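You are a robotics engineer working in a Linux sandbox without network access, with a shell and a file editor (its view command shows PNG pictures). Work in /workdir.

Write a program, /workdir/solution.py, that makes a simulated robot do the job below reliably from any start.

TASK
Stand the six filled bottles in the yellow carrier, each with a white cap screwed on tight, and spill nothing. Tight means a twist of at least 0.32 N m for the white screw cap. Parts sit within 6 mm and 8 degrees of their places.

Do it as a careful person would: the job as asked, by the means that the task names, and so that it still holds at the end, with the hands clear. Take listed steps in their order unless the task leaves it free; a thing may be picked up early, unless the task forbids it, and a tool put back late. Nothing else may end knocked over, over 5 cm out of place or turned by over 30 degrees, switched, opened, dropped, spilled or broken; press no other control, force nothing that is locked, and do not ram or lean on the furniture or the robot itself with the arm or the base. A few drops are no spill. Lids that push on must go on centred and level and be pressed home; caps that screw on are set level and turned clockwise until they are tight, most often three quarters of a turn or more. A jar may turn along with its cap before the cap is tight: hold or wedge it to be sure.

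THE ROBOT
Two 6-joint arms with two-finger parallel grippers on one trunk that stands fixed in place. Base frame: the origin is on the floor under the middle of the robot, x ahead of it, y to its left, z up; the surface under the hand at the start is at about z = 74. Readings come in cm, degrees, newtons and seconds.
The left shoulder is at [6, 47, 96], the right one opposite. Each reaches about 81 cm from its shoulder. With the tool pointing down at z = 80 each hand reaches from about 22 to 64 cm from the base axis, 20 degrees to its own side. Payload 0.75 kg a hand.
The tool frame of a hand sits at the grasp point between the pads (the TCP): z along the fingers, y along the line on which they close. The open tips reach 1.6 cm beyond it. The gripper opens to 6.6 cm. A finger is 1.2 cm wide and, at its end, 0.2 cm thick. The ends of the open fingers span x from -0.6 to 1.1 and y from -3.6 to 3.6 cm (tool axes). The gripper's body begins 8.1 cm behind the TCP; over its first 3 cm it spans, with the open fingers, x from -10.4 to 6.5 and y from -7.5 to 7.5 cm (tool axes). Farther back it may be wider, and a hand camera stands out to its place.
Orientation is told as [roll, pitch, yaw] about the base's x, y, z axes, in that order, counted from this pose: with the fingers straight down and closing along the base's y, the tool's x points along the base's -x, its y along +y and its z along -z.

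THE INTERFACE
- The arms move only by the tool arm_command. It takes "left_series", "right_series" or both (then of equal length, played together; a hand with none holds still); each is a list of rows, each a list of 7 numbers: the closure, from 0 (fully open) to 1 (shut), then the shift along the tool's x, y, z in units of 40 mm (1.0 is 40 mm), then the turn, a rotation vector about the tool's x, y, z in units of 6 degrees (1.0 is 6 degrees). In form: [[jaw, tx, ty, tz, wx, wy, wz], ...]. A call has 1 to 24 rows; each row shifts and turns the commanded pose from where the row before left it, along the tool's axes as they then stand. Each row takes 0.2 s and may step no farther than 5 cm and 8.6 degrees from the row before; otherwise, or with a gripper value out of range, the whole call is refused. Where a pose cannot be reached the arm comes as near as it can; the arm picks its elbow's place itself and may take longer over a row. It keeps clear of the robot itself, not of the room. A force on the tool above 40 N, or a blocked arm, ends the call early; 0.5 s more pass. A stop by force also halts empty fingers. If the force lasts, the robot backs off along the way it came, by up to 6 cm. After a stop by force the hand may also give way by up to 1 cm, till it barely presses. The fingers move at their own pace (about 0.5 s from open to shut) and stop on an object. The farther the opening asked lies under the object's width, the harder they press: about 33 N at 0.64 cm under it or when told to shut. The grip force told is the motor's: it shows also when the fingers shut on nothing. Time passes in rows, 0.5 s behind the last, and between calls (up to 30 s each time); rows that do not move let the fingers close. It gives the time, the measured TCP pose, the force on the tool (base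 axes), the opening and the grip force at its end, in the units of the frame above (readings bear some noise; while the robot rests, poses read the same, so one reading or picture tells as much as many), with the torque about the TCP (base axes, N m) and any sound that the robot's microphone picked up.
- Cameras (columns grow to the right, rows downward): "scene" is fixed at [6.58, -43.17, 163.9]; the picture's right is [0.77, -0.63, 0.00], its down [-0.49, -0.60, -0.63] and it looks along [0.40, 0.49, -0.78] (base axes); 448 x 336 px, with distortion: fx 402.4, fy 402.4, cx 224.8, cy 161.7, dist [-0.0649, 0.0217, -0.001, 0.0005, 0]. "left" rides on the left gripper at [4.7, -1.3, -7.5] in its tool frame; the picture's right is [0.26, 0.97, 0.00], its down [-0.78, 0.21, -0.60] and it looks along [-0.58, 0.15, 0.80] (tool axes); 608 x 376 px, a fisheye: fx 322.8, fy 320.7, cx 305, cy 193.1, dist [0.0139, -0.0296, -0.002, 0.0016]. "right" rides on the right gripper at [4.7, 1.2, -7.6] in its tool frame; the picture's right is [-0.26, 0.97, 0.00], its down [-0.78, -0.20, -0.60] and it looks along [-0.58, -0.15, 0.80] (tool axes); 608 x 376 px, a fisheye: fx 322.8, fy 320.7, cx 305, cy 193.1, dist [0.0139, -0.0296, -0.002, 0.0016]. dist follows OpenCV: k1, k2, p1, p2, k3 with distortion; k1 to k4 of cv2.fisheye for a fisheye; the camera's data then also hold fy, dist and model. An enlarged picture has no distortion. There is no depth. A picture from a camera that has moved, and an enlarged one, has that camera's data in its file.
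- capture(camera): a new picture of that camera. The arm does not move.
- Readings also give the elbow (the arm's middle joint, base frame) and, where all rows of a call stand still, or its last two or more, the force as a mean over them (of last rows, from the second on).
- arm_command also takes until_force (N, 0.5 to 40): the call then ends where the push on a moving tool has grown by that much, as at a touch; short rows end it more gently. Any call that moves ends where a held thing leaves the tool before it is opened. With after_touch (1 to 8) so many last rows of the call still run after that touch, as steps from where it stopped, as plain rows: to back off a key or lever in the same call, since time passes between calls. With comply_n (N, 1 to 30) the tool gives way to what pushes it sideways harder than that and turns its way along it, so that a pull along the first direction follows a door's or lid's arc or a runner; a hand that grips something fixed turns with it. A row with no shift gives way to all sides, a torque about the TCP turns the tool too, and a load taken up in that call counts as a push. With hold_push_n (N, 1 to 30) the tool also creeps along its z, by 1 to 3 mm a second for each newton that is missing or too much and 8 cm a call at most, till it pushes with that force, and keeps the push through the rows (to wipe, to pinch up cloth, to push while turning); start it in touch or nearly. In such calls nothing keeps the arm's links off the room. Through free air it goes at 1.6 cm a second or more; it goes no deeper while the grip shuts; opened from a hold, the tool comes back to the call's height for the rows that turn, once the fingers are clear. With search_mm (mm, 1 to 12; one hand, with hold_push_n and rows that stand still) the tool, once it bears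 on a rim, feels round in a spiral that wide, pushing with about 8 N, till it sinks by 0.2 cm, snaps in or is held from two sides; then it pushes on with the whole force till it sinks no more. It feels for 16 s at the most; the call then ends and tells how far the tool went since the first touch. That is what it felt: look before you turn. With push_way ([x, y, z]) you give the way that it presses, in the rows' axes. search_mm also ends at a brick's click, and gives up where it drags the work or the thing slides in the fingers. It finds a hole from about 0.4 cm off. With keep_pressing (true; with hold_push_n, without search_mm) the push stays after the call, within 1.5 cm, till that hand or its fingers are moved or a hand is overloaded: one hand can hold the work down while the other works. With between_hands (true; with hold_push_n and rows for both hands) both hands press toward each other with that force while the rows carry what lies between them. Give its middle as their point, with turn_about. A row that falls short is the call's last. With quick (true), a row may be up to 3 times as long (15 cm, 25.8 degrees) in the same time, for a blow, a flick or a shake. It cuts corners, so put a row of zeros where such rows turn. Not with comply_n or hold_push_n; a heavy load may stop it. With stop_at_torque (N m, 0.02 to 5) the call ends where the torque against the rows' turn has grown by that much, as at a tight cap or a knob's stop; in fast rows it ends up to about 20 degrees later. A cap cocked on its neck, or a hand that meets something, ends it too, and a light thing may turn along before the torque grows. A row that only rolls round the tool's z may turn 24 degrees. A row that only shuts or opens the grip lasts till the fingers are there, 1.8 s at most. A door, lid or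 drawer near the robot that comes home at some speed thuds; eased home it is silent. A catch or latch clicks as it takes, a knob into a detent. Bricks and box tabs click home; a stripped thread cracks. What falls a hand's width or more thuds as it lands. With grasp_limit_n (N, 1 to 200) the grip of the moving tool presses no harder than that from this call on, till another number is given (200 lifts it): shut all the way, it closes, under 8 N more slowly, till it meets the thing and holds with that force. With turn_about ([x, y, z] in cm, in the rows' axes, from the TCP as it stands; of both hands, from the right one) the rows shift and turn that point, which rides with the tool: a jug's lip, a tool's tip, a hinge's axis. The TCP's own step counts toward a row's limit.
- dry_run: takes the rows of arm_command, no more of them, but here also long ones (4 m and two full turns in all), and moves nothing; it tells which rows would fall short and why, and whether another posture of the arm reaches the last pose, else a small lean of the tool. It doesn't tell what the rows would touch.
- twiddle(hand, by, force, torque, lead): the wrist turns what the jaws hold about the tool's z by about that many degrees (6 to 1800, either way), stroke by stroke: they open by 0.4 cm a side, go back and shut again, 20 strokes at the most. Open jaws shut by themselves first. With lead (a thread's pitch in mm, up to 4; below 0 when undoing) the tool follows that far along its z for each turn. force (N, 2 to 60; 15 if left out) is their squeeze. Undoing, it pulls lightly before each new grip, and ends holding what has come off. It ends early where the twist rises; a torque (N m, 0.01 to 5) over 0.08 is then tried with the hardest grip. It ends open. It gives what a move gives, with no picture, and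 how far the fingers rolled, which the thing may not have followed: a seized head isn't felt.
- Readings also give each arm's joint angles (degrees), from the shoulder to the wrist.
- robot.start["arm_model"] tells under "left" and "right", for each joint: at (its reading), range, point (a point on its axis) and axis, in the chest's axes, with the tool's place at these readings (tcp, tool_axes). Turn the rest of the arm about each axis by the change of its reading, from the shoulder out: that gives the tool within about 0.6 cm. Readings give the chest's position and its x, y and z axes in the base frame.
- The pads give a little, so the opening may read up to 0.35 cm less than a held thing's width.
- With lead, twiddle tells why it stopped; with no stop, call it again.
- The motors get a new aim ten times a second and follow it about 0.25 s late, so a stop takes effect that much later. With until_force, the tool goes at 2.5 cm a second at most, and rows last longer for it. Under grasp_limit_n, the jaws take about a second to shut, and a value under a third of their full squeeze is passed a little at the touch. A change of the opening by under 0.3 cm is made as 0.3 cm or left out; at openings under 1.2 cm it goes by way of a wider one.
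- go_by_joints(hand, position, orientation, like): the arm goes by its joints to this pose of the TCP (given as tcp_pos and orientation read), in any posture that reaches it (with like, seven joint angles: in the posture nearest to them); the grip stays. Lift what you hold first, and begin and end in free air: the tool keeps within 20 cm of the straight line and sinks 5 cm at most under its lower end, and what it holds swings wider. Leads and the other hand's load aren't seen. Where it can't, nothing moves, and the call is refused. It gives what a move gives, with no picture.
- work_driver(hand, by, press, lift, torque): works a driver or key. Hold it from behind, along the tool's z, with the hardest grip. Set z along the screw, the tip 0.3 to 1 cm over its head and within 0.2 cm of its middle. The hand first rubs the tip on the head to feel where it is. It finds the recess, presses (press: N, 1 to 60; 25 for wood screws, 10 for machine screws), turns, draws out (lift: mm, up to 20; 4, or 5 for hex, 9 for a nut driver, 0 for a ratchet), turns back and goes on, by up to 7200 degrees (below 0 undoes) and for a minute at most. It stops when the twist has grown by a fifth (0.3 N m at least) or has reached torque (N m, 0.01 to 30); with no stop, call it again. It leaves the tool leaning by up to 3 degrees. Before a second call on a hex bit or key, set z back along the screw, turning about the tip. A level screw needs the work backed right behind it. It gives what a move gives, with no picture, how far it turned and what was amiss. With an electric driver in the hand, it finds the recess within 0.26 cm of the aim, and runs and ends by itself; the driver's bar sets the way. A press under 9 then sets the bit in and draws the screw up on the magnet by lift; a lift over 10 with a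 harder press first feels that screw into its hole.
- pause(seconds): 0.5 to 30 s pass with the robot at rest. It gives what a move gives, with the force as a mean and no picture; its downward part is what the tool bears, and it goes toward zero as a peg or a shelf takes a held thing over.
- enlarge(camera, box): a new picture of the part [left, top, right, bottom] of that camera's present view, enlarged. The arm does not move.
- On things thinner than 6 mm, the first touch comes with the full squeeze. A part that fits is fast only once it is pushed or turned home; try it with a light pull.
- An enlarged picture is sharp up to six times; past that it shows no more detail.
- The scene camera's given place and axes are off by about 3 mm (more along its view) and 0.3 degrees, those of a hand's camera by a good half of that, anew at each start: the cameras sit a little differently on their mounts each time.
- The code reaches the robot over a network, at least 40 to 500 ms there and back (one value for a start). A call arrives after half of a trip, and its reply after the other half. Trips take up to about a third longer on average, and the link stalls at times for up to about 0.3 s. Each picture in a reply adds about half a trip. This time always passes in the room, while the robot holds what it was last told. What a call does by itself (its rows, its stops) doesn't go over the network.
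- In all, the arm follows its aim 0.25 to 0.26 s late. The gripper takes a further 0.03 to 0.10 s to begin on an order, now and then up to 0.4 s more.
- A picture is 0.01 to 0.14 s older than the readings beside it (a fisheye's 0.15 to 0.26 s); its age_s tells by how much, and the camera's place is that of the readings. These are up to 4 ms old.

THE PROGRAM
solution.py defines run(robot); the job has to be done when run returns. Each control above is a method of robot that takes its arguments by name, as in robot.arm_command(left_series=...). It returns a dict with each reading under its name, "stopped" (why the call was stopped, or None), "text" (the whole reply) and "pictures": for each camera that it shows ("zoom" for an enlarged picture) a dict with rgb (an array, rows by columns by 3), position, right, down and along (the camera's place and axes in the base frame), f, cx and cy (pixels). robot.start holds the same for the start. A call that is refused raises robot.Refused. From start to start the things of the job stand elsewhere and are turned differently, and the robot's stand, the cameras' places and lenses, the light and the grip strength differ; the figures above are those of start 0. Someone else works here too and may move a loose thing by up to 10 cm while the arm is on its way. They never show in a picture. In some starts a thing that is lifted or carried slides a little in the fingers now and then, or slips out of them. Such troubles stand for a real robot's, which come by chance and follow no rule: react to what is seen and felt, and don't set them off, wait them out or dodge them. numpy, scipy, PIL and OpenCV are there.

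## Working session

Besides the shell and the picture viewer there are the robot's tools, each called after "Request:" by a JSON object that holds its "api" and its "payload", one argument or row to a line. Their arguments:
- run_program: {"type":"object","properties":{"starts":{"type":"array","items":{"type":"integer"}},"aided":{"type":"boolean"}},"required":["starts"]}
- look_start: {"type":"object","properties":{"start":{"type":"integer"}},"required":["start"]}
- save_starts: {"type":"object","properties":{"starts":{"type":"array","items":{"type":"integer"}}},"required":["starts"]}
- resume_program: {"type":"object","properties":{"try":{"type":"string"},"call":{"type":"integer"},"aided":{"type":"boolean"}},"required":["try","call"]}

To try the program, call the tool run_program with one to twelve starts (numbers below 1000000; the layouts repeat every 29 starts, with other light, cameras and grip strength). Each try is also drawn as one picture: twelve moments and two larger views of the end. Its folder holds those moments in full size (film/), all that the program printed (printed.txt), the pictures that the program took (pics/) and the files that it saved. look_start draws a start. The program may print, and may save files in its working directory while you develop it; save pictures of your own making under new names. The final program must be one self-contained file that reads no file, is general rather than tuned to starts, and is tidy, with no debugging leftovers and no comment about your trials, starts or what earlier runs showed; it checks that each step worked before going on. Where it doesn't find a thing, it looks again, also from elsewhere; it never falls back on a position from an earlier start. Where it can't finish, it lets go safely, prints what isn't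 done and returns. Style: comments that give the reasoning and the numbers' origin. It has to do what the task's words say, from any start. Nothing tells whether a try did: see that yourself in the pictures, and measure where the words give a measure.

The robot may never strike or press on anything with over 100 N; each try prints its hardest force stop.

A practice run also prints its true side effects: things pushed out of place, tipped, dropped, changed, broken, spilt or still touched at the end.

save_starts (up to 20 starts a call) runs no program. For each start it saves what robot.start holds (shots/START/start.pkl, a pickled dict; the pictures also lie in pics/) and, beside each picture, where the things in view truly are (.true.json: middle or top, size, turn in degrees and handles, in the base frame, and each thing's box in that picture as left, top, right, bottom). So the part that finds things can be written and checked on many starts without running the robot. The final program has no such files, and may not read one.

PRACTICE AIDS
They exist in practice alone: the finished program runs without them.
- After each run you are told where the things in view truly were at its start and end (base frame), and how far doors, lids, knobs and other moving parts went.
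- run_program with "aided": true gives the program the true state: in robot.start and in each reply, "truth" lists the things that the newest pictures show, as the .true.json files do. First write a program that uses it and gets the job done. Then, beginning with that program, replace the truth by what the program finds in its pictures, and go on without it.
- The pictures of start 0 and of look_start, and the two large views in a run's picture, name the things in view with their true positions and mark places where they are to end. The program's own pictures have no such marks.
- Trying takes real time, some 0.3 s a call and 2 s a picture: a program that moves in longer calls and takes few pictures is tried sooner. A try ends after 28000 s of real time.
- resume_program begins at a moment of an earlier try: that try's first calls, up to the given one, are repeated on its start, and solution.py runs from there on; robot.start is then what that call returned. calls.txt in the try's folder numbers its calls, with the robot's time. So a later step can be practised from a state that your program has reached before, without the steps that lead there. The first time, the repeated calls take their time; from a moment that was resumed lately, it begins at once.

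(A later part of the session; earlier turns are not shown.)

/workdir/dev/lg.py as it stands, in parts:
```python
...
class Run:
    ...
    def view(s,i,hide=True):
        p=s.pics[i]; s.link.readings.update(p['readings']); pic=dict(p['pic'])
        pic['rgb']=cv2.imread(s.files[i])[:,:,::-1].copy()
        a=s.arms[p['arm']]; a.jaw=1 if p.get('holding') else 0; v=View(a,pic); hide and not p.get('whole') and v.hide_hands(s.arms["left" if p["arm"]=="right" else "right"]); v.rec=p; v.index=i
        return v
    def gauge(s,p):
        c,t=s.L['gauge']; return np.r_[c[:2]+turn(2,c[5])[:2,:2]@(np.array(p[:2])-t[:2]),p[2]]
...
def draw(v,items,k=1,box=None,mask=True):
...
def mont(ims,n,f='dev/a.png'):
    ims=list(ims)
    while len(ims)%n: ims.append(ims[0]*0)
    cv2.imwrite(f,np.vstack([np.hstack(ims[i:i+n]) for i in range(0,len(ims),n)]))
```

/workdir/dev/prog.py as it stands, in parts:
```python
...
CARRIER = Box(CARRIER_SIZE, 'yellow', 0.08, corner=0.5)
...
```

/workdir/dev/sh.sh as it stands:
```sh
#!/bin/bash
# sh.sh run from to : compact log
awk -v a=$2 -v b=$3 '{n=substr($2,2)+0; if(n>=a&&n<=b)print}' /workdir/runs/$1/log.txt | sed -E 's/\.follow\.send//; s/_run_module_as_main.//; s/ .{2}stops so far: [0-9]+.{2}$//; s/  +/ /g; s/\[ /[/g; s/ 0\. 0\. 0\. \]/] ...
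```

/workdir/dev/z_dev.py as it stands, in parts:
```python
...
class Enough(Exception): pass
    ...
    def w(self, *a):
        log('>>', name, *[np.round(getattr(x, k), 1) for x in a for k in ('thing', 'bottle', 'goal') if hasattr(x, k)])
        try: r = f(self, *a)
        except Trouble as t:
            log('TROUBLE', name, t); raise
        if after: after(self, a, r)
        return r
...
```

```bash
cd /workdir; for s in 0 1 4 6 7 10; do echo "== $s"; grep -E "TROUBLE|STOCK" runs/018_start$s/log.txt | cut -c1-330; tail -3 runs/018_start$s/printed.txt; done
```

```text
== 0
 152.8 #72   STOCK True [49.87  1.36 75.    0.    0.    0.65] bottles [[38.2, -16.0, 98.4], [50.8, -15.2, 98.4], [45.3, 18.2, 98.4], [56.7, -25.1, 98.4], [54.6, 18.9, 98.4], [53.8, 39.0, 97.4]] capped 0 filled [] caps [[36.7, 5.6, 76.4], [31.5, 5.9, 76.4], [37.5, 13.7, 76.4], [29.7, 1.2, 76.4], [32.8, -4.1, 76.4], [38.6, -23.4, 
 502.5 #280  STOCK False [49.91  1.39 75.    0.    0.    0.57] bottles [[53.8, 39.0, 97.4], [54.6, 18.9, 98.4], [50.9, -15.3, 98.4], [56.7, -25.1, 98.4]] capped 0 filled [4, 5] caps [[37.5, 13.7, 76.4], [38.6, -23.4, 76.4], [31.5, 6.0, 76.4]]
 625.0 #332  STOCK True [49.9   1.36 75.    0.    0.    0.62] bottles [[50.8, -15.2, 98.4], [54.6, 18.9, 98.4], [53.9, 39.0, 97.4], [56.7, -25.1, 98.4]] capped 0 filled [4, 5] caps [[29.7, 1.2, 76.4], [37.5, 13.7, 76.4], [31.5, 5.9, 76.4], [38.6, -23.4, 76.4]]
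1022.3 #571  STOCK True [49.91  1.4  75.    0.    0.    0.69] bottles [[56.8, -25.1, 98.4], [53.8, 39.0, 97.4]] capped 0 filled [1, 3, 4, 5] caps [[37.5, 13.7, 76.4], [38.6, -23.4, 76.4]]
1231.0 #695  TROUBLE step no way to go on is found
1263.7 #719  STOCK True [49.91  1.39 75.    0.    0.    0.67] bottles [[53.8, 39.0, 97.4]] capped 0 filled [0, 1, 3, 4, 5] caps [[30.7, 8.4, 76.4]]
1472.7 #846  STOCK True [49.91  1.39 75.    0.    0.    0.76] bottles [] capped 0 filled [0, 1, 2, 3, 4, 5] caps []
Looking again: no way to go on is found
filled 6 real 2382
== 1
 153.7 #76   STOCK True [54.15 -4.   75.    0.    0.    0.04] bottles [[49.0, 16.0, 98.4], [61.4, 15.5, 98.4], [45.7, -25.0, 98.4], [59.1, -21.5, 98.4], [56.1, -31.0, 98.4], [57.1, 33.5, 97.4]] capped 0 filled [] caps [[43.3, 7.3, 76.4], [42.6, -13.5, 76.4], [36.0, -3.7, 76.4], [34.2, 3.3, 76.4], [35.8, 18.4, 76.4], [33.9, 12.4,
 561.1 #327  STOCK True [54.25 -3.99 75.    0.    0.   -0.07] bottles [[61.4, 15.6, 98.4], [56.2, -31.0, 98.4], [59.2, -21.5, 98.4], [57.1, 33.5, 97.4]] capped 0 filled [4, 5] caps [[42.6, -13.5, 76.4], [43.3, 7.3, 76.4], [35.8, 18.4, 76.4], [33.9, 12.4, 76.4]]
 946.3 #570  STOCK True [54.27 -4.   75.    0.    0.   -0.12] bottles [[56.2, -31.0, 98.4], [59.2, -21.5, 98.4]] capped 0 filled [2, 3, 4, 5] caps [[42.6, -13.5, 76.4], [43.3, 7.3, 76.4]]
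1016.2 #619  STOCK True [54.26 -4.   75.    0.    0.   -0.07] bottles [[56.2, -31.1, 98.4], [59.2, -21.5, 98.4]] capped 0 filled [2, 3, 4, 5] caps [[43.3, 7.3, 76.4], [34.8, -5.1, 76.4]]
1192.9 #731  TROUBLE take_cap the cap is not where it was
1192.9 #731  TROUBLE step the cap is not where it was
1231.2 #758  STOCK True [54.28 -3.99 75.    0.    0.   -0.06] bottles [[56.2, -31.0, 98.4]] capped 0 filled [1, 2, 3, 4, 5] caps [[43.3, 7.3, 76.4]]
1274.7 #783  TROUBLE step no way to go on is found
1308.0 #810  STOCK True [54.28 -3.99 75.    0.    0.   -0.03] bottles [[56.2, -31.0, 98.4]] capped 0 filled [1, 2, 3, 4, 5] caps [[35.0, -1.0, 76.4]]
1507.3 #937  STOCK True [54.28 -3.99 75.    0.    0.   -0.12] bottles [] capped 0 filled [0, 1, 2, 3, 4, 5] caps []
Looking again: the cap is not where it was
Looking again: no way to go on is found
filled 6 real 2397
== 4
 150.6 #72   STOCK True [ 54.38 -13.58  75.     0.     0.     0.12] bottles [[43.3, -40.1, 98.4], [45.0, 5.3, 98.4], [52.6, -31.7, 98.4], [59.3, 3.9, 98.4], [59.0, 13.0, 98.4], [56.4, -40.6, 98.4]] capped 0 filled [] caps [[42.4, -4.4, 76.4], [35.5, -3.1, 76.4], [40.9, -26.4, 76.4], [42.8, -32.7, 76.4], [34.3, -34.0, 76.4], [35.
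 544.6 #317  STOCK True [ 54.61 -13.55  75.     0.     0.    -0.65] bottles [[59.3, 3.9, 98.4], [59.0, 12.9, 98.4], [52.6, -31.7, 98.4], [56.4, -40.6, 98.4]] capped 0 filled [4, 5] caps [[40.9, -26.4, 76.4], [42.4, -4.4, 76.4], [42.8, -32.7, 76.4], [35.8, 13.1, 76.4]]
 923.6 #557  STOCK True [ 54.63 -13.58  75.     0.     0.    -0.64] bottles [[56.5, -40.6, 98.4], [59.0, 12.9, 98.4]] capped 0 filled [2, 3, 4, 5] caps [[35.8, 13.1, 76.4], [42.4, -4.4, 76.4]]
 991.7 #606  STOCK True [ 54.65 -13.57  75.     0.     0.    -0.65] bottles [[56.5, -40.6, 98.4], [59.0, 12.9, 98.4]] capped 0 filled [2, 3, 4, 5] caps [[42.4, -4.4, 76.4], [35.2, 1.3, 76.4]]
1161.0 #712  TROUBLE aim_at_cell the left hand cannot look at [ 51. -21.  86.]
1173.3 #718  TROUBLE carry the right arm was stopped: stopped in row 7 (left hand): the arm was blocked (hand on the other arm); the commanded pose is now the measured one
1173.3 #718  TROUBLE stow the right arm was stopped: stopped in row 7 (left hand): the arm was blocked (hand on the other arm); the commanded pose is now the measured one
1173.3 #718  TROUBLE step the right arm was stopped: stopped in row 7 (left hand): the arm was blocked (hand on the other arm); the commanded pose is now the measured one
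1208.0 #742  STOCK False [ 54.64 -13.59  75.     0.     0.    -0.66] bottles [[56.4, -40.6, 98.4]] capped 0 filled [2, 3, 4, 5] caps [[42.4, -4.4, 76.4]]
1328.8 #794  STOCK False [ 54.64 -13.56  75.     0.     0.    -0.62] bottles [[56.4, -40.6, 98.4]] capped 0 filled [2, 3, 4, 5] caps [[42.4, -4.4, 76.4]]
1396.9 #840  STOCK False [ 54.64 -13.58  75.     0.     0.    -0.62] bottles [[56.4, -40.6, 98.4]] capped 0 filled [2, 3, 4, 5] caps [[35.4, -4.4, 76.4]]
1517.7 #892  STOCK False [ 54.64 -13.57  75.     0.     0.    -0.57] bottles [[56.4, -40.6, 98.4]] capped 0 filled [2, 3, 4, 5] caps [[35.4, -4.4, 76.4]]
1696.2 #999  TROUBLE step no way to go on is found
1728.5 #1023 STOCK False [ 54.65 -13.58  75.     0.     0.    -0.66] bottles [] capped 0 filled [1, 2, 3, 4, 5] caps []
1848.7 #1075 STOCK False [ 54.64 -13.57  75.     0.     0.    -0.63] bottles [] capped 0 filled [1, 2, 3, 4, 5] caps []
1848.7 #1075 TROUBLE step no way to go on is found
1881.6 #1099 STOCK False [ 54.66 -13.58  75.     0.     0.    -0.71] bottles [] capped 0 filled [1, 2, 3, 4, 5] caps []
2002.5 #1151 STOCK False [ 54.65 -13.57  75.     0.     0.    -0.66] bottles [] capped 0 filled [1, 2, 3, 4, 5] caps []
2002.5 #1151 TROUBLE step no way to go on is found
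2036.1 #1175 STOCK False [ 54.65 -13.59  75.     0.     0.    -0.63] bottles [] capped 0 filled [1, 2, 3, 4, 5] caps []
2156.7 #1227 STOCK False [ 54.65 -13.57  75.     0.     0.    -0.64] bottles [] capped 0 filled [1, 2, 3, 4, 5] caps []
2156.7 #1227 TROUBLE step no way to go on is found
2190.2 #1251 STOCK False [ 54.65 -13.58  75.     0.     0.    -0.56] bottles [] capped 0 filled [1, 2, 3, 4, 5] caps []
2311.0 #1303 STOCK False [ 54.65 -13.58  75.     0.     0.    -0.59] bottles [] capped 0 filled [1, 2, 3, 4, 5] caps []
2311.0 #1303 TROUBLE step no way to go on is found
Looking again: no way to go on is found
Looking again: no way to go on is found
filled 5 real 2943
== 6
 173.8 #72   STOCK True [ 50.09 -13.44  75.     0.     0.     0.58] bottles [[48.8, -40.0, 98.4], [35.5, -37.8, 98.4], [51.1, -30.6, 98.4], [51.8, 13.6, 98.4], [35.7, 12.9, 98.4], [63.2, 15.7, 97.4]] capped 0 filled [] caps [[39.1, -10.7, 76.4], [38.1, -23.8, 76.4], [30.2, -10.5, 76.4], [42.6, 1.1, 76.4], [31.5, -3.0, 76.4], [30
 656.2 #318  STOCK True [ 50.1  -13.44  75.     0.     0.     0.49] bottles [[48.8, -40.1, 98.4], [35.5, -37.8, 98.4], [63.2, 15.6, 97.4], [51.8, 13.7, 98.4]] capped 0 filled [4, 5] caps [[42.6, 1.1, 76.4], [30.9, -17.4, 76.4], [34.0, 0.7, 76.4], [30.2, -10.5, 76.4]]
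 930.0 #460  TROUBLE cap_bottle the right arm was stopped: stopped in row 10 (right hand): the arm was blocked (hand on the other arm); the commanded pose is now the measured one
 930.0 #460  TROUBLE step the right arm was stopped: stopped in row 10 (right hand): the arm was blocked (hand on the other arm); the commanded pose is now the measured one
 932.2 #461  TROUBLE survey the right arm was stopped: stopped in row 7 (right hand): the arm was blocked (hand on the other arm); the commanded pose is now the measured one
 970.2 #481  STOCK True [ 50.11 -13.47  75.     0.     0.     0.31] bottles [[34.4, -23.2, 98.4], [48.8, -40.1, 98.4], [63.1, 15.6, 97.4]] capped 0 filled [3, 4, 5] caps [[42.6, 1.1, 76.4], [30.9, -17.4, 76.4]]
1236.0 #625  STOCK True [ 50.1  -13.48  75.     0.     0.     0.47] bottles [[63.2, 15.6, 97.4], [48.8, -40.1, 98.4]] capped 0 filled [2, 3, 4, 5] caps [[32.8, -41.2, 76.4], [42.6, 1.1, 76.4]]
1279.5 #648  TROUBLE take_cap the cap is not where it was
1279.5 #648  TROUBLE cap_bottle the cap is not where it was
1279.5 #648  TROUBLE step the cap is not where it was
1320.4 #672  STOCK True [ 50.12 -13.47  75.     0.     0.     0.48] bottles [[34.3, -23.6, 98.4], [63.2, 15.6, 97.4]] capped 0 filled [2, 3, 4, 5] caps [[42.6, 1.1, 76.4], [37.9, -39.9, 76.4]]
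1535.6 #779  TROUBLE step no way to go on is found
1574.2 #803  STOCK True [ 50.12 -13.49  75.     0.     0.     0.56] bottles [[63.2, 15.6, 97.4]] capped 0 filled [1, 2, 3, 4, 5] caps [[48.0, 15.8, 76.4]]
1879.4 #957  STOCK True [ 50.12 -13.48  75.     0.     0.     0.54] bottles [] capped 0 filled [0, 1, 2, 3, 4, 5] caps []
Looking again: the cap is not where it was
Looking again: no way to go on is found
filled 6 real 2818
== 7
 157.0 #72   STOCK True [44.36 -4.23 75.    0.    0.    0.08] bottles [[49.3, 13.3, 98.4], [42.6, 22.0, 98.4], [45.5, -21.2, 98.4], [36.1, -24.7, 98.4], [53.0, 26.4, 98.4], [46.4, -31.3, 98.4]] capped 0 filled [] caps [[33.4, -12.7, 76.4], [35.7, 22.7, 76.4], [26.5, -25.2, 76.4], [27.8, -19.2, 76.4], [28.3, 15.3, 76.4], [53.6, -
 553.1 #310  TROUBLE carry the left arm was stopped: stopped in row 10 (left hand): the arm was blocked; the commanded pose is now the measured one
 553.1 #310  TROUBLE stow the left arm was stopped: stopped in row 10 (left hand): the arm was blocked; the commanded pose is now the measured one
 553.1 #310  TROUBLE step the left arm was stopped: stopped in row 10 (left hand): the arm was blocked; the commanded pose is now the measured one
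 590.9 #334  STOCK False [45.83 -2.64 75.    0.    0.    0.78] bottles [[53.1, 26.4, 98.4], [36.1, -24.7, 98.4], [45.5, -21.2, 98.4], [46.4, -31.2, 98.4]] capped 0 filled [5] caps [[26.5, -25.1, 76.4], [27.9, -19.1, 76.4], [33.5, -12.7, 76.4], [53.7, -20.2, 76.4]]
 717.5 #386  STOCK False [45.85 -2.66 75.    0.    0.    0.82] bottles [[53.1, 26.4, 98.4], [45.5, -21.2, 98.4], [36.1, -24.7, 98.4], [46.4, -31.3, 98.4]] capped 0 filled [5] caps [[33.5, -12.7, 76.4], [26.5, -25.1, 76.4], [27.9, -19.1, 76.4], [53.7, -20.2, 76.4]]
 931.1 #510  STOCK False [45.96 -2.61 75.    0.    0.    0.76] bottles [[53.2, 26.4, 98.4], [45.6, -21.2, 98.4], [46.5, -31.2, 98.4]] capped 0 filled [4, 5] caps [[33.6, -12.7, 76.4], [28.0, -19.1, 76.4], [53.8, -20.2, 76.4]]
1057.8 #562  STOCK False [45.98 -2.63 75.    0.    0.    0.8 ] bottles [[53.2, 26.4, 98.4], [45.6, -21.2, 98.4], [46.5, -31.2, 98.4]] capped 0 filled [4, 5] caps [[33.6, -12.7, 76.4], [28.0, -19.1, 76.4], [53.8, -20.2, 76.4]]
1451.5 #797  STOCK False [46.11 -2.59 75.    0.    0.    0.78] bottles [[53.3, 26.5, 98.4]] capped 0 filled [1, 3, 4, 5] caps [[53.8, -20.2, 76.4]]
1577.5 #849  STOCK False [46.12 -2.59 75.    0.    0.    0.87] bottles [[53.3, 26.5, 98.4]] capped 0 filled [1, 3, 4, 5] caps [[53.9, -20.2, 76.4]]
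1611.0 #867  TROUBLE put_cap the right arm was stopped: stopped in row 4 (right hand): the force on the tool passed its limit at 51 N (the readings are from after the stop); the commanded pose is now the measured one
1611.0 #867  TROUBLE step the right arm was stopped: stopped in row 4 (right hand): the force on the tool passed its limit at 51 N (the readings are from after the stop); the commanded pose is now the measured one
1654.7 #894  STOCK False [46.27 -2.55 75.    0.    0.    0.76] bottles [[53.5, 26.5, 98.4]] capped 0 filled [1, 3, 4, 5] caps []
1777.5 #945  STOCK False [46.23 -2.56 75.    0.    0.    0.84] bottles [[53.5, 26.5, 98.4]] capped 0 filled [1, 3, 4, 5] caps []
1843.0 #982  STOCK False [46.25 -2.53 75.    0.    0.    0.79] bottles [[53.5, 26.5, 98.4]] capped 0 filled [1, 3, 4, 5] caps [[25.8, -33.5, 76.4]]
1967.5 #1034 STOCK False [46.24 -2.55 75.    0.    0.    0.84] bottles [[53.5, 26.5, 98.4]] capped 0 filled [1, 3, 4, 5] caps [[25.8, -33.5, 76.4]]
2035.2 #1067 TROUBLE hold the bottle is not where it was
2042.0 #1070 TROUBLE cap_bottle the bottle is not where it was
2042.0 #1070 TROUBLE step the bottle is not where it was
2084.1 #1096 STOCK False [46.32 -2.54 75.    0.    0.    0.76] bottles [] capped 0 filled [1, 3, 4, 5] caps []
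2207.2 #1147 STOCK False [46.31 -2.55 75.    0.    0.    0.82] bottles [] capped 0 filled [1, 3, 4, 5] caps []
2263.5 #1182 STOCK False [46.32 -2.54 75.    0.    0.    0.69] bottles [] capped 0 filled [1, 3, 4, 5] caps [[38.0, -33.4, 76.4]]
2388.8 #1234 STOCK False [46.33 -2.54 75.    0.    0.    0.81] bottles [] capped 0 filled [1, 3, 4, 5] caps [[38.1, -33.4, 76.4]]
2388.8 #1234 TROUBLE step no way to go on is found
2427.0 #1258 STOCK False [46.33 -2.53 75.    0.    0.    0.73] bottles [] capped 0 filled [1, 3, 4, 5] caps [[38.1, -33.3, 76.4]]
2552.4 #1310 STOCK False [46.33 -2.54 75.    0.    0.    0.81] bottles [] capped 0 filled [1, 3, 4, 5] caps [[38.1, -33.4, 76.4]]
2552.4 #1310 TROUBLE step no way to go on is found
2590.4 #1334 STOCK False [46.34 -2.53 75.    0.    0.    0.8 ] bottles [] capped 0 filled [1, 3, 4, 5] caps [[38.1, -33.3, 76.4]]
2715.7 #1386 STOCK False [46.35 -2.54 75.    0.    0.    0.83] bottles [] capped 0 filled [1, 3, 4, 5] caps [[38.1, -33.4, 76.4]]
2715.7 #1386 TROUBLE step no way to go on is found
Looking again: no way to go on is found
Looking again: no way to go on is found
filled 4 real 15755
== 10
 170.5 #75   STOCK True [54.62 -8.66 75.    0.    0.    0.39] bottles [[59.4, 8.9, 98.4], [46.9, -34.4, 98.4], [59.5, -35.1, 98.4], [60.8, -24.4, 98.4], [48.4, 16.7, 98.4], [58.2, 20.8, 98.4]] capped 0 filled [] caps [[40.6, 1.6, 76.4], [36.3, -15.0, 76.4], [45.4, -26.2, 76.4], [35.0, 15.9, 76.4], [39.7, 13.3, 76.4], [53.9, -24.
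 617.5 #323  STOCK True [54.65 -8.69 75.    0.    0.    0.17] bottles [[59.4, 8.9, 98.4], [58.2, 20.8, 98.4], [60.7, -24.4, 98.4], [59.5, -35.1, 98.4]] capped 0 filled [4, 5] caps [[35.0, 15.9, 76.4], [36.3, -15.0, 76.4], [53.9, -24.6, 76.4], [39.7, 13.2, 76.4]]
 933.2 #498  TROUBLE step no way to go on is found
 973.6 #525  STOCK False [54.66 -8.69 75.    0.    0.    0.22] bottles [[59.5, 8.9, 98.4], [58.2, 20.8, 98.4], [59.5, -35.1, 98.4]] capped 0 filled [3, 4, 5] caps [[35.8, 1.5, 76.4]]
1108.6 #578  STOCK False [54.65 -8.69 75.    0.    0.    0.3 ] bottles [[59.5, 8.9, 98.4], [59.5, -35.1, 98.4], [58.2, 20.8, 98.4]] capped 0 filled [3, 4, 5] caps [[35.8, 1.5, 76.4], [36.4, 4.5, 76.4]]
1160.0 #603  TROUBLE take_cap the cap is not where it was
1160.0 #603  TROUBLE cap_bottle the cap is not where it was
1160.0 #603  TROUBLE step the cap is not where it was
1203.4 #630  STOCK False [54.65 -8.68 75.    0.    0.    0.22] bottles [[59.4, 8.9, 98.4], [59.5, -35.1, 98.4], [45.8, 16.6, 98.4]] capped 0 filled [3, 4, 5] caps [[36.4, 4.5, 76.4], [35.8, 1.5, 76.4]]
1338.8 #683  STOCK False [54.64 -8.69 75.    0.    0.    0.28] bottles [[59.5, 8.9, 98.4], [59.5, -35.1, 98.4], [45.8, 16.6, 98.4]] capped 0 filled [3, 4, 5] caps [[35.8, 1.4, 76.4]]
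1493.8 #748  TROUBLE set_cap the cap does not go onto the neck
1510.3 #753  TROUBLE cap_bottle the cap does not go onto the neck
1510.3 #753  TROUBLE step the cap does not go onto the neck
1552.8 #782  STOCK False [54.67 -8.66 75.    0.    0.    0.24] bottles [[59.5, 8.9, 98.4], [59.5, -35.0, 98.4], [45.8, 16.7, 98.4]] capped 0 filled [3, 4, 5] caps [[35.7, 5.3, 76.4]]
1680.0 #833  TROUBLE survey the left arm was stopped: stopped in row 8 (left hand): the held thing left the tool; the commanded pose is now the measured one
1722.1 #860  STOCK False [54.67 -8.67 75.    0.    0.    0.17] bottles [[59.5, 8.9, 98.4], [59.5, -35.1, 98.4], [45.9, 16.7, 98.4]] capped 0 filled [3, 4, 5] caps [[35.7, 5.3, 76.4]]
1856.9 #913  STOCK False [54.66 -8.67 75.    0.    0.    0.28] bottles [[59.5, 8.9, 98.4], [59.5, -35.1, 98.4], [45.9, 16.7, 98.4]] capped 0 filled [3, 4, 5] caps [[35.7, 5.3, 76.4]]
2069.2 #1032 STOCK False [54.68 -8.68 75.    0.    0.    0.2 ] bottles [[59.5, 8.9, 98.4], [59.5, -35.1, 98.4]] capped 0 filled [2, 3, 4, 5] caps []
2202.3 #1084 STOCK False [54.67 -8.68 75.    0.    0.    0.29] bottles [[59.5, 8.9, 98.4], [59.6, -35.1, 98.4]] capped 0 filled [2, 3, 4, 5] caps [[58.2, 4.1, 75.4]]
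2202.3 #1084 TROUBLE step no way to go on is found
2253.0 #1111 STOCK False [54.68 -8.68 75.    0.    0.    0.2 ] bottles [[59.5, 8.9, 98.4], [59.5, -35.1, 98.4]] capped 0 filled [2, 3, 4, 5] caps []
2388.4 #1164 STOCK False [54.67 -8.69 75.    0.    0.    0.25] bottles [[59.5, -35.1, 98.4], [59.5, 8.9, 98.4]] capped 0 filled [2, 3, 4, 5] caps []
2388.4 #1164 TROUBLE step no way to go on is found
Looking again: no way to go on is found
Looking again: no way to go on is found
filled 4 real 3109
```

```bash
cd /workdir; dev/sh.sh 018_start7 270 330 260
```

```text
 492.6 #270 glide r 24 p [44.17 -34.6 119.97] z [0.61 -0.32 -0.72] q [35.2 -5.5 79.9 -36.1 83. 53.7] F [0.9 1.1 1.2] Tz 0.06 0.0 gap 6.59 0.0
 495.2 #271 glide r 10 p [29.65 -41.34 122.62] z [0.34 0.06 -0.94] q [14.2 -26.7 84.8 0.5 100.5 15. ] F [1.2 0.9 1.4] Tz 0.01 -0.02 gap 6.59 0.1
 495.2 #271 >> stow
 495.2 #271 >> carry [44.4 15. 98.4] [48. -11.6 98.9]
 500.6 #272 glide l 21 p [41.01 20.21 105.3 ] z [0.47 -0.77 -0.43] q [25.3 -9.7 125.2 79.5 29.3 -103.3] F [0. -0.2 0.1] Tz -0.09 0.02 gap 4.59 0.1
 501.6 #273 open.rest.send l 1 p [40.99 20.2 105.29] z [0.47 -0.77 -0.43] q [25.3 -9.6 125.3 79.8 29.5 -103.6] F [-0.1 0.2 0.6] Tz 0.04 -0.04 gap 5.0 0.1
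 502.8 #275 LOOK 37 carry.sight.approach left
 502.8 #275 CHECK [0.83 0.75 0.87] [0.44 0.44 0.67]
 504.4 #276 glide l 3 p [41.51 19.98 101.32] z [0.44 -0.75 -0.5 ] q [25.5 -4.7 125.6 80.1 28.9 -103.1] F [-0.2 0.3 0.6] Tz -0.06 0.01 gap 5.0 0.0
 505.6 #278 LOOK 38 carry.sight.approach left
 505.6 #278 CHECK [0.87 0.83 1. 0.81] [0.78 0.7 0.26 0.96]
 505.6 #278 FIT stow.carry.sight CAPPED_BOTTLE [44.43 14.96 98.57] moved [0.07 -0.02 0.17] sup [0.72] bottle [44.44 14.87 86.7 ] top 98.4 tilt 0 yaw -91.0
 508.0 #279 line l 6 p [44.03 15.42 98.11] z [0.43 -0.74 -0.51] q [30.8 6.2 119. 89.6 24.2 -111. ] F [-2.7 1.2 0.5] Tz -0.03 -0.01 gap 5.0 0.1
 508.9 #280 line l 1 p [44.25 15.43 98.28] z [0.43 -0.75 -0.5 ] q [30.4 6.4 118.7 90.4 24.9 -112.2] F [-1.4 0.6 0.6] Tz 0.02 -0.03 gap 5.0 0.2
 510.4 #281 shut.rest.send l 2 {'grasp_limit_n': 200} p [44.25 15.41 98.29] z [0.43 -0.75 -0.5 ] q [30.5 6.4 118.7 90.4 24.9 -112.3] F [-1.8 0.9 0. ] Tz 0.11 -0.01 gap 3.0 33.3
 514.3 #282 line l 16 p [44. 15.37 109.39] z [0.42 -0.75 -0.52] q [30.6 -2.5 105.5 49.6 32.4 -65.9] F [0.3 -0.8 -7.3] Tz 0.02 -0.04 gap 3.0 33.6
 515.4 #283 line l 1 p [44.23 15.43 109.65] z [0.44 -0.75 -0.5 ] q [30.7 -2.8 106.1 51.3 30.8 -68. ] F [3.2 -1.6 -5.7] Tz -0.02 -0.01 gap 3.0 33.2
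 520.9 #284 carry l 24 p [43.89 -6.56 109.14] z [0.34 -0.8 -0.51] q [51.5 26.8 65.4 24.7 30.8 -33.7] F [-3.2 2.9 -5.7] Tz 0.03 -0.03 gap 3.0 32.3
 522.6 #285 carry l 5 p [47.86 -11.07 109.06] z [0.37 -0.78 -0.51] q [52. 44.1 35.2 14.5 41.7 -21.5] F [-4.2 4.1 -7.6] Tz 0.0 0.02 gap 3.0 33.2
 522.6 #285 >> aim_at_cell [44.4 15. 98.4] [48. -11.6 98.9]
 524.9 #286 glide r 8 p [31.68 -25.15 110.03] z [0.22 0.19 -0.96] q [39.7 -14.8 99.7 2.2 77.4 -12.8] F [0.2 -0.1 0.3] Tz 0.0 -0.01 gap 6.59 0.1
 526.0 #288 LOOK 39 aim_at_cell.look_over.look_from right
 526.0 #288 FIT carry.lower_into_cell.aim_at_cell CARRIER [45.22 -4.21 75. 0. 0. -0.21] moved [0.83 0.09 0. 0. 0. -0.15] sup [0.37] 
 526.0 #288 FIT carry.lower_into_cell.aim_at_cell CAPPED_BOTTLE [48.09 -11.75 109.3 0.22 0.76 0. ] moved [0.01 -0.21 0.04 0.22 0.76 0. ] sup [0.75] bottle [47.97 -11.63 97.6 ] top 109.3 tilt 1 yaw -97.0
 526.0 #288 AIM (array([48.84, -11.31, 98.86]), array([49.15, -11.4 , 109.26]))
 527.3 #289 line l 1 p [49.06 -10.84 109.36] z [0.37 -0.78 -0.5 ] q [50.9 47.2 29. 14.9 44.8 -22. ] F [-3.9 5.5 -7.3] Tz 0.02 -0.01 gap 3.0 32.9
 527.3 #289 >> aim_at_cell [44.4 15. 98.4] [48. -11.6 98.9]
 528.4 #290 glide r 2 p [31.29 -25.37 110.42] z [0.24 0.19 -0.95] q [40.3 -16.3 100.6 1.4 76.9 -12.1] F [2.2 1.2 1.1] Tz -0.02 0.04 gap 6.59 0.0
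 529.5 #292 LOOK 40 aim_at_cell.look_over.look_from right
 529.5 #292 FIT carry.lower_into_cell.aim_at_cell CARRIER [45.21 -4.11 75. 0. 0. -0.28] moved [-0.01 0.1 0. 0. 0. -0.07] sup [0.36] 
 529.5 #292 FIT carry.lower_into_cell.aim_at_cell CAPPED_BOTTLE [49.33 -11.47 109.56 0.45 0.07 0. ] moved [0.04 -0.17 0. 0.45 0.07 0. ] sup [0.67] bottle [49.47 -11.22 97.9 ] top 109.6 tilt 1 yaw -97.0
 529.5 #292 AIM (array([48.78, -11.27, 98.9 ]), array([48.81, -11.45, 109.56]))
 530.8 #293 line l 1 p [48.68 -11.13 108.94] z [0.34 -0.79 -0.5 ] q [50.8 47.4 29.3 17.4 44.9 -24.7] F [0.1 -0.9 -6.5] Tz 0.06 -0.04 gap 3.0 32.9
 532.7 #294 line l 6 p [48.37 -10.98 107.38] z [0.35 -0.81 -0.48] q [50.8 43.2 41.3 22. 36.2 -30.6] F [3.3 -3.5 3.1] Tz -0.01 0.03 gap 3.0 32.6
 534.2 #295 line l 4 p [48.64 -11.14 109.26] z [0.33 -0.79 -0.52] q [50.9 50.2 22.6 15.6 49.8 -23.1] F [-3.9 4.4 -7.3] Tz 0.05 0.06 gap 3.0 32.8
 534.2 #295 >> aim_at_cell [44.4 15. 98.4] [48. -11.6 98.9]
 535.3 #296 glide r 2 p [31.45 -25.22 110.04] z [0.23 0.19 -0.95] q [40.2 -15.5 100.4 1.6 76.9 -11.9] F [-0.9 -1.4 -1. ] Tz 0.0 0.03 gap 6.59 0.0
 536.4 #298 LOOK 41 aim_at_cell.look_over.look_from right
 536.4 #298 FIT carry.lower_into_cell.aim_at_cell CARRIER [45.21 -4.13 75. 0. 0. -0.35] moved [0. -0.02 0. 0. 0. -0.07] sup [0.43] 
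 536.4 #298 FIT carry.lower_into_cell.aim_at_cell CAPPED_BOTTLE [48.87 -11.75 109.41 2.08 1.1 0. ] moved [0.04 -0.14 -0.03 2.08 1.1 0. ] sup [0.67] bottle [48.77 -11.23 97.7 ] top 109.6 tilt 2 yaw -99.0
 536.4 #298 AIM (array([48.79, -11.31, 98.93]), array([49.24, -12.16, 109.45]))
 537.7 #299 line l 1 p [48.99 -11.61 109.22] z [0.34 -0.79 -0.51] q [50.9 53.7 16.5 15.2 51.3 -21.8] F [-2.1 1.9 -4.5] Tz 0.0 -0.03 gap 3.0 33.1
 539.6 #300 line l 6 p [49.11 -11.8 107.35] z [0.35 -0.81 -0.47] q [50.9 47.3 33.9 19.9 38.6 -27.4] F [3.4 -4.6 2.8] Tz 0.01 0.01 gap 3.0 33.1
 541.1 #301 line l 4 p [48.06 -11.32 107.36] z [0.37 -0.77 -0.52] q [52.1 45.2 35.8 14.1 40.9 -22.3] F [6.7 -8.1 -2.3] Tz 0.0 -0.01 gap 3.0 32.8
 542.1 #302 line l 2 p [47.81 -11.27 107.8 ] z [0.36 -0.77 -0.53] q [52.3 45.1 34.9 13.6 42.3 -20.7] F [1.8 -3.5 -7. ] Tz 0.02 -0.01 gap 3.0 32.5
 543.2 #303 line l 2 p [47.9 -11.34 107.67] z [0.37 -0.77 -0.52] q [52.3 45.1 35.6 13.8 41.2 -21. ] F [2. -2.9 -7.4] Tz 0.01 0.04 gap 3.0 33.2
 544.3 #304 line l 2 p [47.86 -11.38 108.11] z [0.37 -0.77 -0.52] q [52.3 45. 35.1 13.7 41.3 -21. ] F [2.5 -3.8 -7.6] Tz 0.03 0.0 gap 2.96 33.2
 545.2 #305 line l 1 p [47.98 -11.35 108.21] z [0.37 -0.78 -0.51] q [52.2 45. 35. 14.1 41.2 -21.1] F [7. -8.1 -4.1] Tz 0.04 0.01 gap 2.96 33.4
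 546.1 #306 line l 1 p [48.02 -11.21 108.07] z [0.37 -0.77 -0.52] q [52.2 45. 35. 13.5 41.7 -20.9] F [4.6 -6.3 -5.2] Tz 0.03 -0.03 gap 2.96 32.6
 547.0 #307 line l 1 p [48.04 -11.24 107.99] z [0.37 -0.77 -0.52] q [52.2 44.9 35.4 13.7 41.2 -21. ] F [6.4 -8.1 -4.5] Tz -0.01 0.01 gap 2.96 32.8
 549.7 #308 bring_back l 24 p [43. -5.24 104.84] z [0.32 -0.78 -0.55] q [51.3 25.3 74.5 29.2 26.8 -39.8] F [-2.8 3.1 -1.3] Tz 0.05 0.01 gap 3.0 33.1 ['stops so far: 1', 'stopped in row 10 (left hand): the arm was blocked']
 550.8 #309 open.rest.send l 1 p [42.96 -5.37 104.96] z [0.32 -0.78 -0.54] q [51.4 25.4 74.2 29.1 26.9 -39.8] F [-2.6 2.5 -0.2] Tz 0.02 -0.01 gap 5.0 0.1 ['stops so far: 1']
 553.1 #310 line l 8 p [41.4 -1.09 107.35] z [0.32 -0.78 -0.55] q [49.4 16.1 83.8 31.6 27.8 -43.1] F [2.5 -2.1 -0.5] Tz 0.02 0.02 gap 5.0 0.1 ['heard: thud', 'stops so far: 1']
 553.1 #310 TROUBLE carry the left arm was stopped: stopped in row 10 (left hand): the arm was blocked
 553.1 #310 TROUBLE stow the left arm was stopped: stopped in row 10 (left hand): the arm was blocked
 553.1 #310 TROUBLE step the left arm was stopped: stopped in row 10 (left hand): the arm was blocked
 553.1 #310 >> survey
 554.0 #311 open.rest.send r 1 p [31.55 -25.17 110.13] z [0.23 0.19 -0.95] q [40.1 -15.4 100.2 1.7 76.9 -11.9] F [1.4 1.4 0.6] Tz 0.02 0.01 gap 6.59 0.2 ['stops so far: 1']
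 556.2 #312 glide r 8 p [30.12 -41.05 122.1 ] z [0.34 0.06 -0.94] q [14.9 -26. 85.4 0.1 99.8 14.7] F [0.8 0.1 -1.1] Tz 0.04 0.05 gap 6.59 0.1 ['stops so far: 1']
 557.3 #313 open.rest.send l 1 p [41.4 -0.88 107.24] z [0.32 -0.77 -0.56] q [49.3 16. 83.9 30.8 28.3 -42.7] F [1.5 -1.6 -1. ] Tz 0.02 0.03 gap 6.59 0.0 ['stops so far: 1']
 561.0 #314 glide l 15 p [29.6 39.99 122.51] z [0.31 -0.14 -0.94] q [14.6 -26.6 85.6 0.8 99.9 15.2] F [1.3 -0.2 0.7] Tz -0.04 0.03 gap 6.59 0.1 ['stops so far: 1']
 563.9 #315 glide r 11 p [32.93 -40.03 118.05] z [-0.02 -0.02 -1. ] q [14.5 -10.2 77.6 1.3 113. -55. ] F [-1.3 -0.1 -1.8] Tz -0.02 -0.01 gap 6.59 0.0 ['stops so far: 1']
 565.1 #317 LOOK 42 survey.sweep.look_from right
 568.5 #318 glide r 12 p [26.15 -20.16 118.4 ] z [-0. -0.01 -1. ] q [52.5 0.9 64.4 2. 114.2 64.4] F [-1.9 -2.4 -1.6] Tz 0.01 -0.05 gap 6.59 0.1 ['stops so far: 1']
 569.7 #320 LOOK 43 survey.sweep.look_from right
 571.9 #321 glide r 6 p [34.58 -16. 113.27] z [-0.02 0.02 -1. ] q [46.1 15.7 54.7 3.5 108.6 92.3] F [-2. -2. -2.4] Tz 0.0 0.01 gap 6.59 0.1 ['stops so far: 1']
 573.1 #323 LOOK 44 survey.sweep.look_from right
 575.9 #324 glide r 9 p [29.98 -40.94 122.14] z [0.34 0.06 -0.94] q [15.6 -26.4 85.6 -0.4 99.6 15.7] F [0.9 0. 2.1] Tz 0.0 -0.02 gap 6.59 0.0 ['stops so far: 1']
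 579.0 #325 glide l 12 p [32.86 38.74 118.63] z [0.03 -0.1 -0.99] q [14.6 -13.1 80.4 2.4 108. -66.8] F [-1.2 -0.4 -1.3] Tz -0.01 -0.02 gap 6.59 0.1 ['stops so far: 1']
 580.1 #327 LOOK 45 survey.sweep.look_from left
 583.1 #328 glide l 10 p [26.63 18.39 118.23] z [-0.03 0. -1. ] q [54.6 4.4 61.1 -1.5 114.3 40.2] F [-1.2 1.6 -2.6] Tz -0.02 -0.02 gap 6.59 0.1 ['stops so far: 1']
 584.3 #330 LOOK 46 survey.sweep.look_from left
```

```bash
cd /workdir; cat > dev/v1.py <<'E'
from lg import *
R=Run('018_start7')
ims=[]
for i in (39,41):
    v=R.view(i); w=v.rec['world']
    print(i,w['carrier'],[ (t['name'],R.gauge(t['centre']),t['yaw']) for t in v.rec['truth'] if 'carrier' in t['name']])
    f=v.rec['fits'][0]
    ims.append(draw(v,[(CARRIER,f[2]),(CARRIER,np.array([44.39,-4.3,75,0,0,0]),(255,0,0))],2,(100,30,500,376)))
mont(ims,2)
E
python dev/v1.py; grep "FIT.*CARRIER" runs/018_start*/log.txt | sed -E 's/ +/ /g; s/carry.lower_into_cell.aim_at_cell//' | cut -c6-150
```

```text
39 [44.39 -4.3  75.    0.    0.   -0.05] [('bottle carrier', array([45.26, -2.53, 79.6 ]), -91.0)]
41 [45.21 -4.11 75.    0.    0.   -0.28] [('bottle carrier', array([45.26, -2.53, 79.6 ]), -91.0)]
018_start0/log.txt: 299.9 #153 FIT  CARRIER [49.96 1.21 75. 0. 0. 0.67] moved [ 0.09 -0.15 0. 0. 0. 0.02] sup [0.73] 
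018_start0/log.txt: 453.5 #247 FIT  CARRIER [49.87 1.31 75. 0. 0. 0.55] moved [-0.09 0.1 0. 0. 0. -0.11] sup [0.68] 
018_start0/log.txt: 799.2 #435 FIT  CARRIER [49.91 1.29 75. 0. 0. 0.69] moved [ 0. -0.07 0. 0. 0. 0.06] sup [0.48] 
018_start0/log.txt: 973.1 #538 FIT  CARRIER [49.92 1.4 75. 0. 0. 0.67] moved [ 0.01 0.11 0. 0. 0. -0.01] sup [0.7] 
018_start0/log.txt:1178.0 #663 FIT  CARRIER [49.95 1.32 75. 0. 0. 0.64] moved [ 0.04 -0.08 0. 0. 0. -0.06] sup [0.59] 
018_start0/log.txt:1423.0 #813 FIT  CARRIER [49.93 1.35 75. 0. 0. 0.64] moved [ 0.03 -0.04 0. 0. 0. -0.03] sup [0.58] 
018_start1/log.txt: 332.5 #173 FIT  CARRIER [54.17 -3.95 75. 0. 0. -0. ] moved [ 0.02 0.05 0. 0. 0. -0.04] sup [0.78] 
018_start1/log.txt: 510.9 #290 FIT  CARRIER [54.2 -4.05 75. 0. 0. -0.11] moved [ 0.03 -0.1 0. 0. 0. -0.1 ] sup [0.64] 
018_start1/log.txt: 729.1 #430 FIT  CARRIER [54.21 -4.01 75. 0. 0. -0.09] moved [-0.04 -0.02 0. 0. 0. -0.03] sup [0.64] 
018_start1/log.txt: 897.1 #534 FIT  CARRIER [54.28 -3.99 75. 0. 0. -0.2 ] moved [ 0.06 0.02 0. 0. 0. -0.11] sup [0.57] 
018_start1/log.txt:1168.0 #715 FIT  CARRIER [54.28 -4.09 75. 0. 0. -0.13] moved [ 0.02 -0.09 0. 0. 0. -0.06] sup [0.61] 
018_start1/log.txt:1457.4 #901 FIT  CARRIER [54.24 -3.98 75. 0. 0. -0.1 ] moved [-0.04 0.01 0. 0. 0. -0.07] sup [0.55] 
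018_start10/log.txt: 362.2 #177 FIT  CARRIER [54.52 -8.69 75. 0. 0. 0.18] moved [-0.1 -0.03 0. 0. 0. -0.21] sup [0.72] 
018_start10/log.txt: 558.9 #287 FIT  CARRIER [54.61 -8.67 75. 0. 0. 0.34] moved [0.09 0.02 0. 0. 0. 0.15] sup [0.66] 
018_start10/log.txt: 795.2 #419 FIT  CARRIER [54.56 -8.7 75. 0. 0. 0.29] moved [-0.09 -0.01 0. 0. 0. 0.11] sup [0.59] 
018_start10/log.txt:2011.3 #996 FIT  CARRIER [54.65 -8.72 75. 0. 0. 0.21] moved [-0.02 -0.05 0. 0. 0. -0.07] sup [0.57] 
018_start4/log.txt: 331.3 #178 FIT  CARRIER [ 54.36 -13.59 75. 0. 0. 0.07] moved [-0.02 -0.01 0. 0. 0. -0.05] sup [0.7] 
018_start4/log.txt: 497.3 #284 FIT  CARRIER [ 54.55 -13.49 75. 0. 0. -0.52] moved [ 0.19 0.1 0. 0. 0. -0.59] sup [0.66] 
018_start4/log.txt: 694.3 #406 FIT  CARRIER [ 54.52 -13.48 75. 0. 0. -0.54] moved [-0.1 0.06 0. 0. 0. 0.11] sup [0.54] 
018_start4/log.txt: 701.7 #413 FIT  CARRIER [ 54.55 -13.49 75. 0. 0. -0.4 ] moved [ 0.03 -0. 0. 0. 0. 0.14] sup [0.52] 
018_start4/log.txt: 877.1 #524 FIT  CARRIER [ 54.65 -13.58 75. 0. 0. -0.59] moved [ 0.11 -0.1 0. 0. 0. -0.19] sup [0.64] 
018_start4/log.txt:1159.8 #711 FIT  CARRIER [ 54.6 -13.47 75. 0. 0. -0.65] moved [-0.05 0.1 0. 0. 0. -0.01] sup [0.39] 
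018_start4/log.txt:1679.4 #989 FIT  CARRIER [ 54.68 -13.58 75. 0. 0. -0.64] moved [ 0.04 -0.02 0. 0. 0. -0.07] sup [0.66] 
018_start6/log.txt: 348.5 #157 FIT  CARRIER [ 50.02 -13.48 75. 0. 0. 0.12] moved [-0.07 -0.04 0. 0. 0. -0.46] sup [0.64] 
018_start6/log.txt: 599.2 #286 FIT  CARRIER [ 50.05 -13.41 75. 0. 0. 0.5 ] moved [0.03 0.08 0. 0. 0. 0.39] sup [0.64] 
018_start6/log.txt: 858.1 #420 FIT  CARRIER [ 50.06 -13.4 75. 0. 0. 0.47] moved [-0.04 0.04 0. 0. 0. -0.02] sup [0.61] 
018_start6/log.txt:1178.0 #592 FIT  CARRIER [ 50.11 -13.48 75. 0. 0. 0.47] moved [ 0. -0. 0. 0. 0. 0.16] sup [0.69] 
018_start6/log.txt:1462.7 #745 FIT  CARRIER [ 50.13 -13.44 75. 0. 0. 0.5 ] moved [0.01 0.03 0. 0. 0. 0.01] sup [0.66] 
018_start6/log.txt:1815.0 #920 FIT  CARRIER [ 50.1 -13.42 75. 0. 0. 0.47] moved [-0.02 0.07 0. 0. 0. -0.08] sup [0.55] 
018_start6/log.txt:1819.4 #924 FIT  CARRIER [ 50.11 -13.44 75. 0. 0. 0.65] moved [ 0.01 -0.02 0. 0. 0. 0.17] sup [0.5] 
018_start7/log.txt: 335.7 #170 FIT  CARRIER [44.39 -4.27 75. 0. 0. -0.12] moved [ 0.03 -0.04 0. 0. 0. -0.2 ] sup [0.8] 
018_start7/log.txt: 342.1 #177 FIT  CARRIER [44.39 -4.3 75. 0. 0. -0.05] moved [-0. -0.03 0. 0. 0. 0.06] sup [0.77] 
018_start7/log.txt: 526.0 #288 FIT  CARRIER [45.22 -4.21 75. 0. 0. -0.21] moved [ 0.83 0.09 0. 0. 0. -0.15] sup [0.37] 
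018_start7/log.txt: 529.5 #292 FIT  CARRIER [45.21 -4.11 75. 0. 0. -0.28] moved [-0.01 0.1 0. 0. 0. -0.07] sup [0.36] 
018_start7/log.txt: 536.4 #298 FIT  CARRIER [45.21 -4.13 75. 0. 0. -0.35] moved [ 0. -0.02 0. 0. 0. -0.07] sup [0.43] 
018_start7/log.txt: 878.8 #476 FIT  CARRIER [45.98 -2.67 75. 0. 0. 0.74] moved [ 0.13 -0.01 0. 0. 0. -0.08] sup [0.64] 
018_start7/log.txt:1226.7 #662 FIT  CARRIER [46.03 -2.61 75. 0. 0. 0.93] moved [0.06 0.02 0. 0. 0. 0.13] sup [0.56] 
018_start7/log.txt:1399.6 #764 FIT  CARRIER [46.14 -2.66 75. 0. 0. 0.79] moved [ 0.11 -0.06 0. 0. 0. -0.14] sup [0.48] 
```

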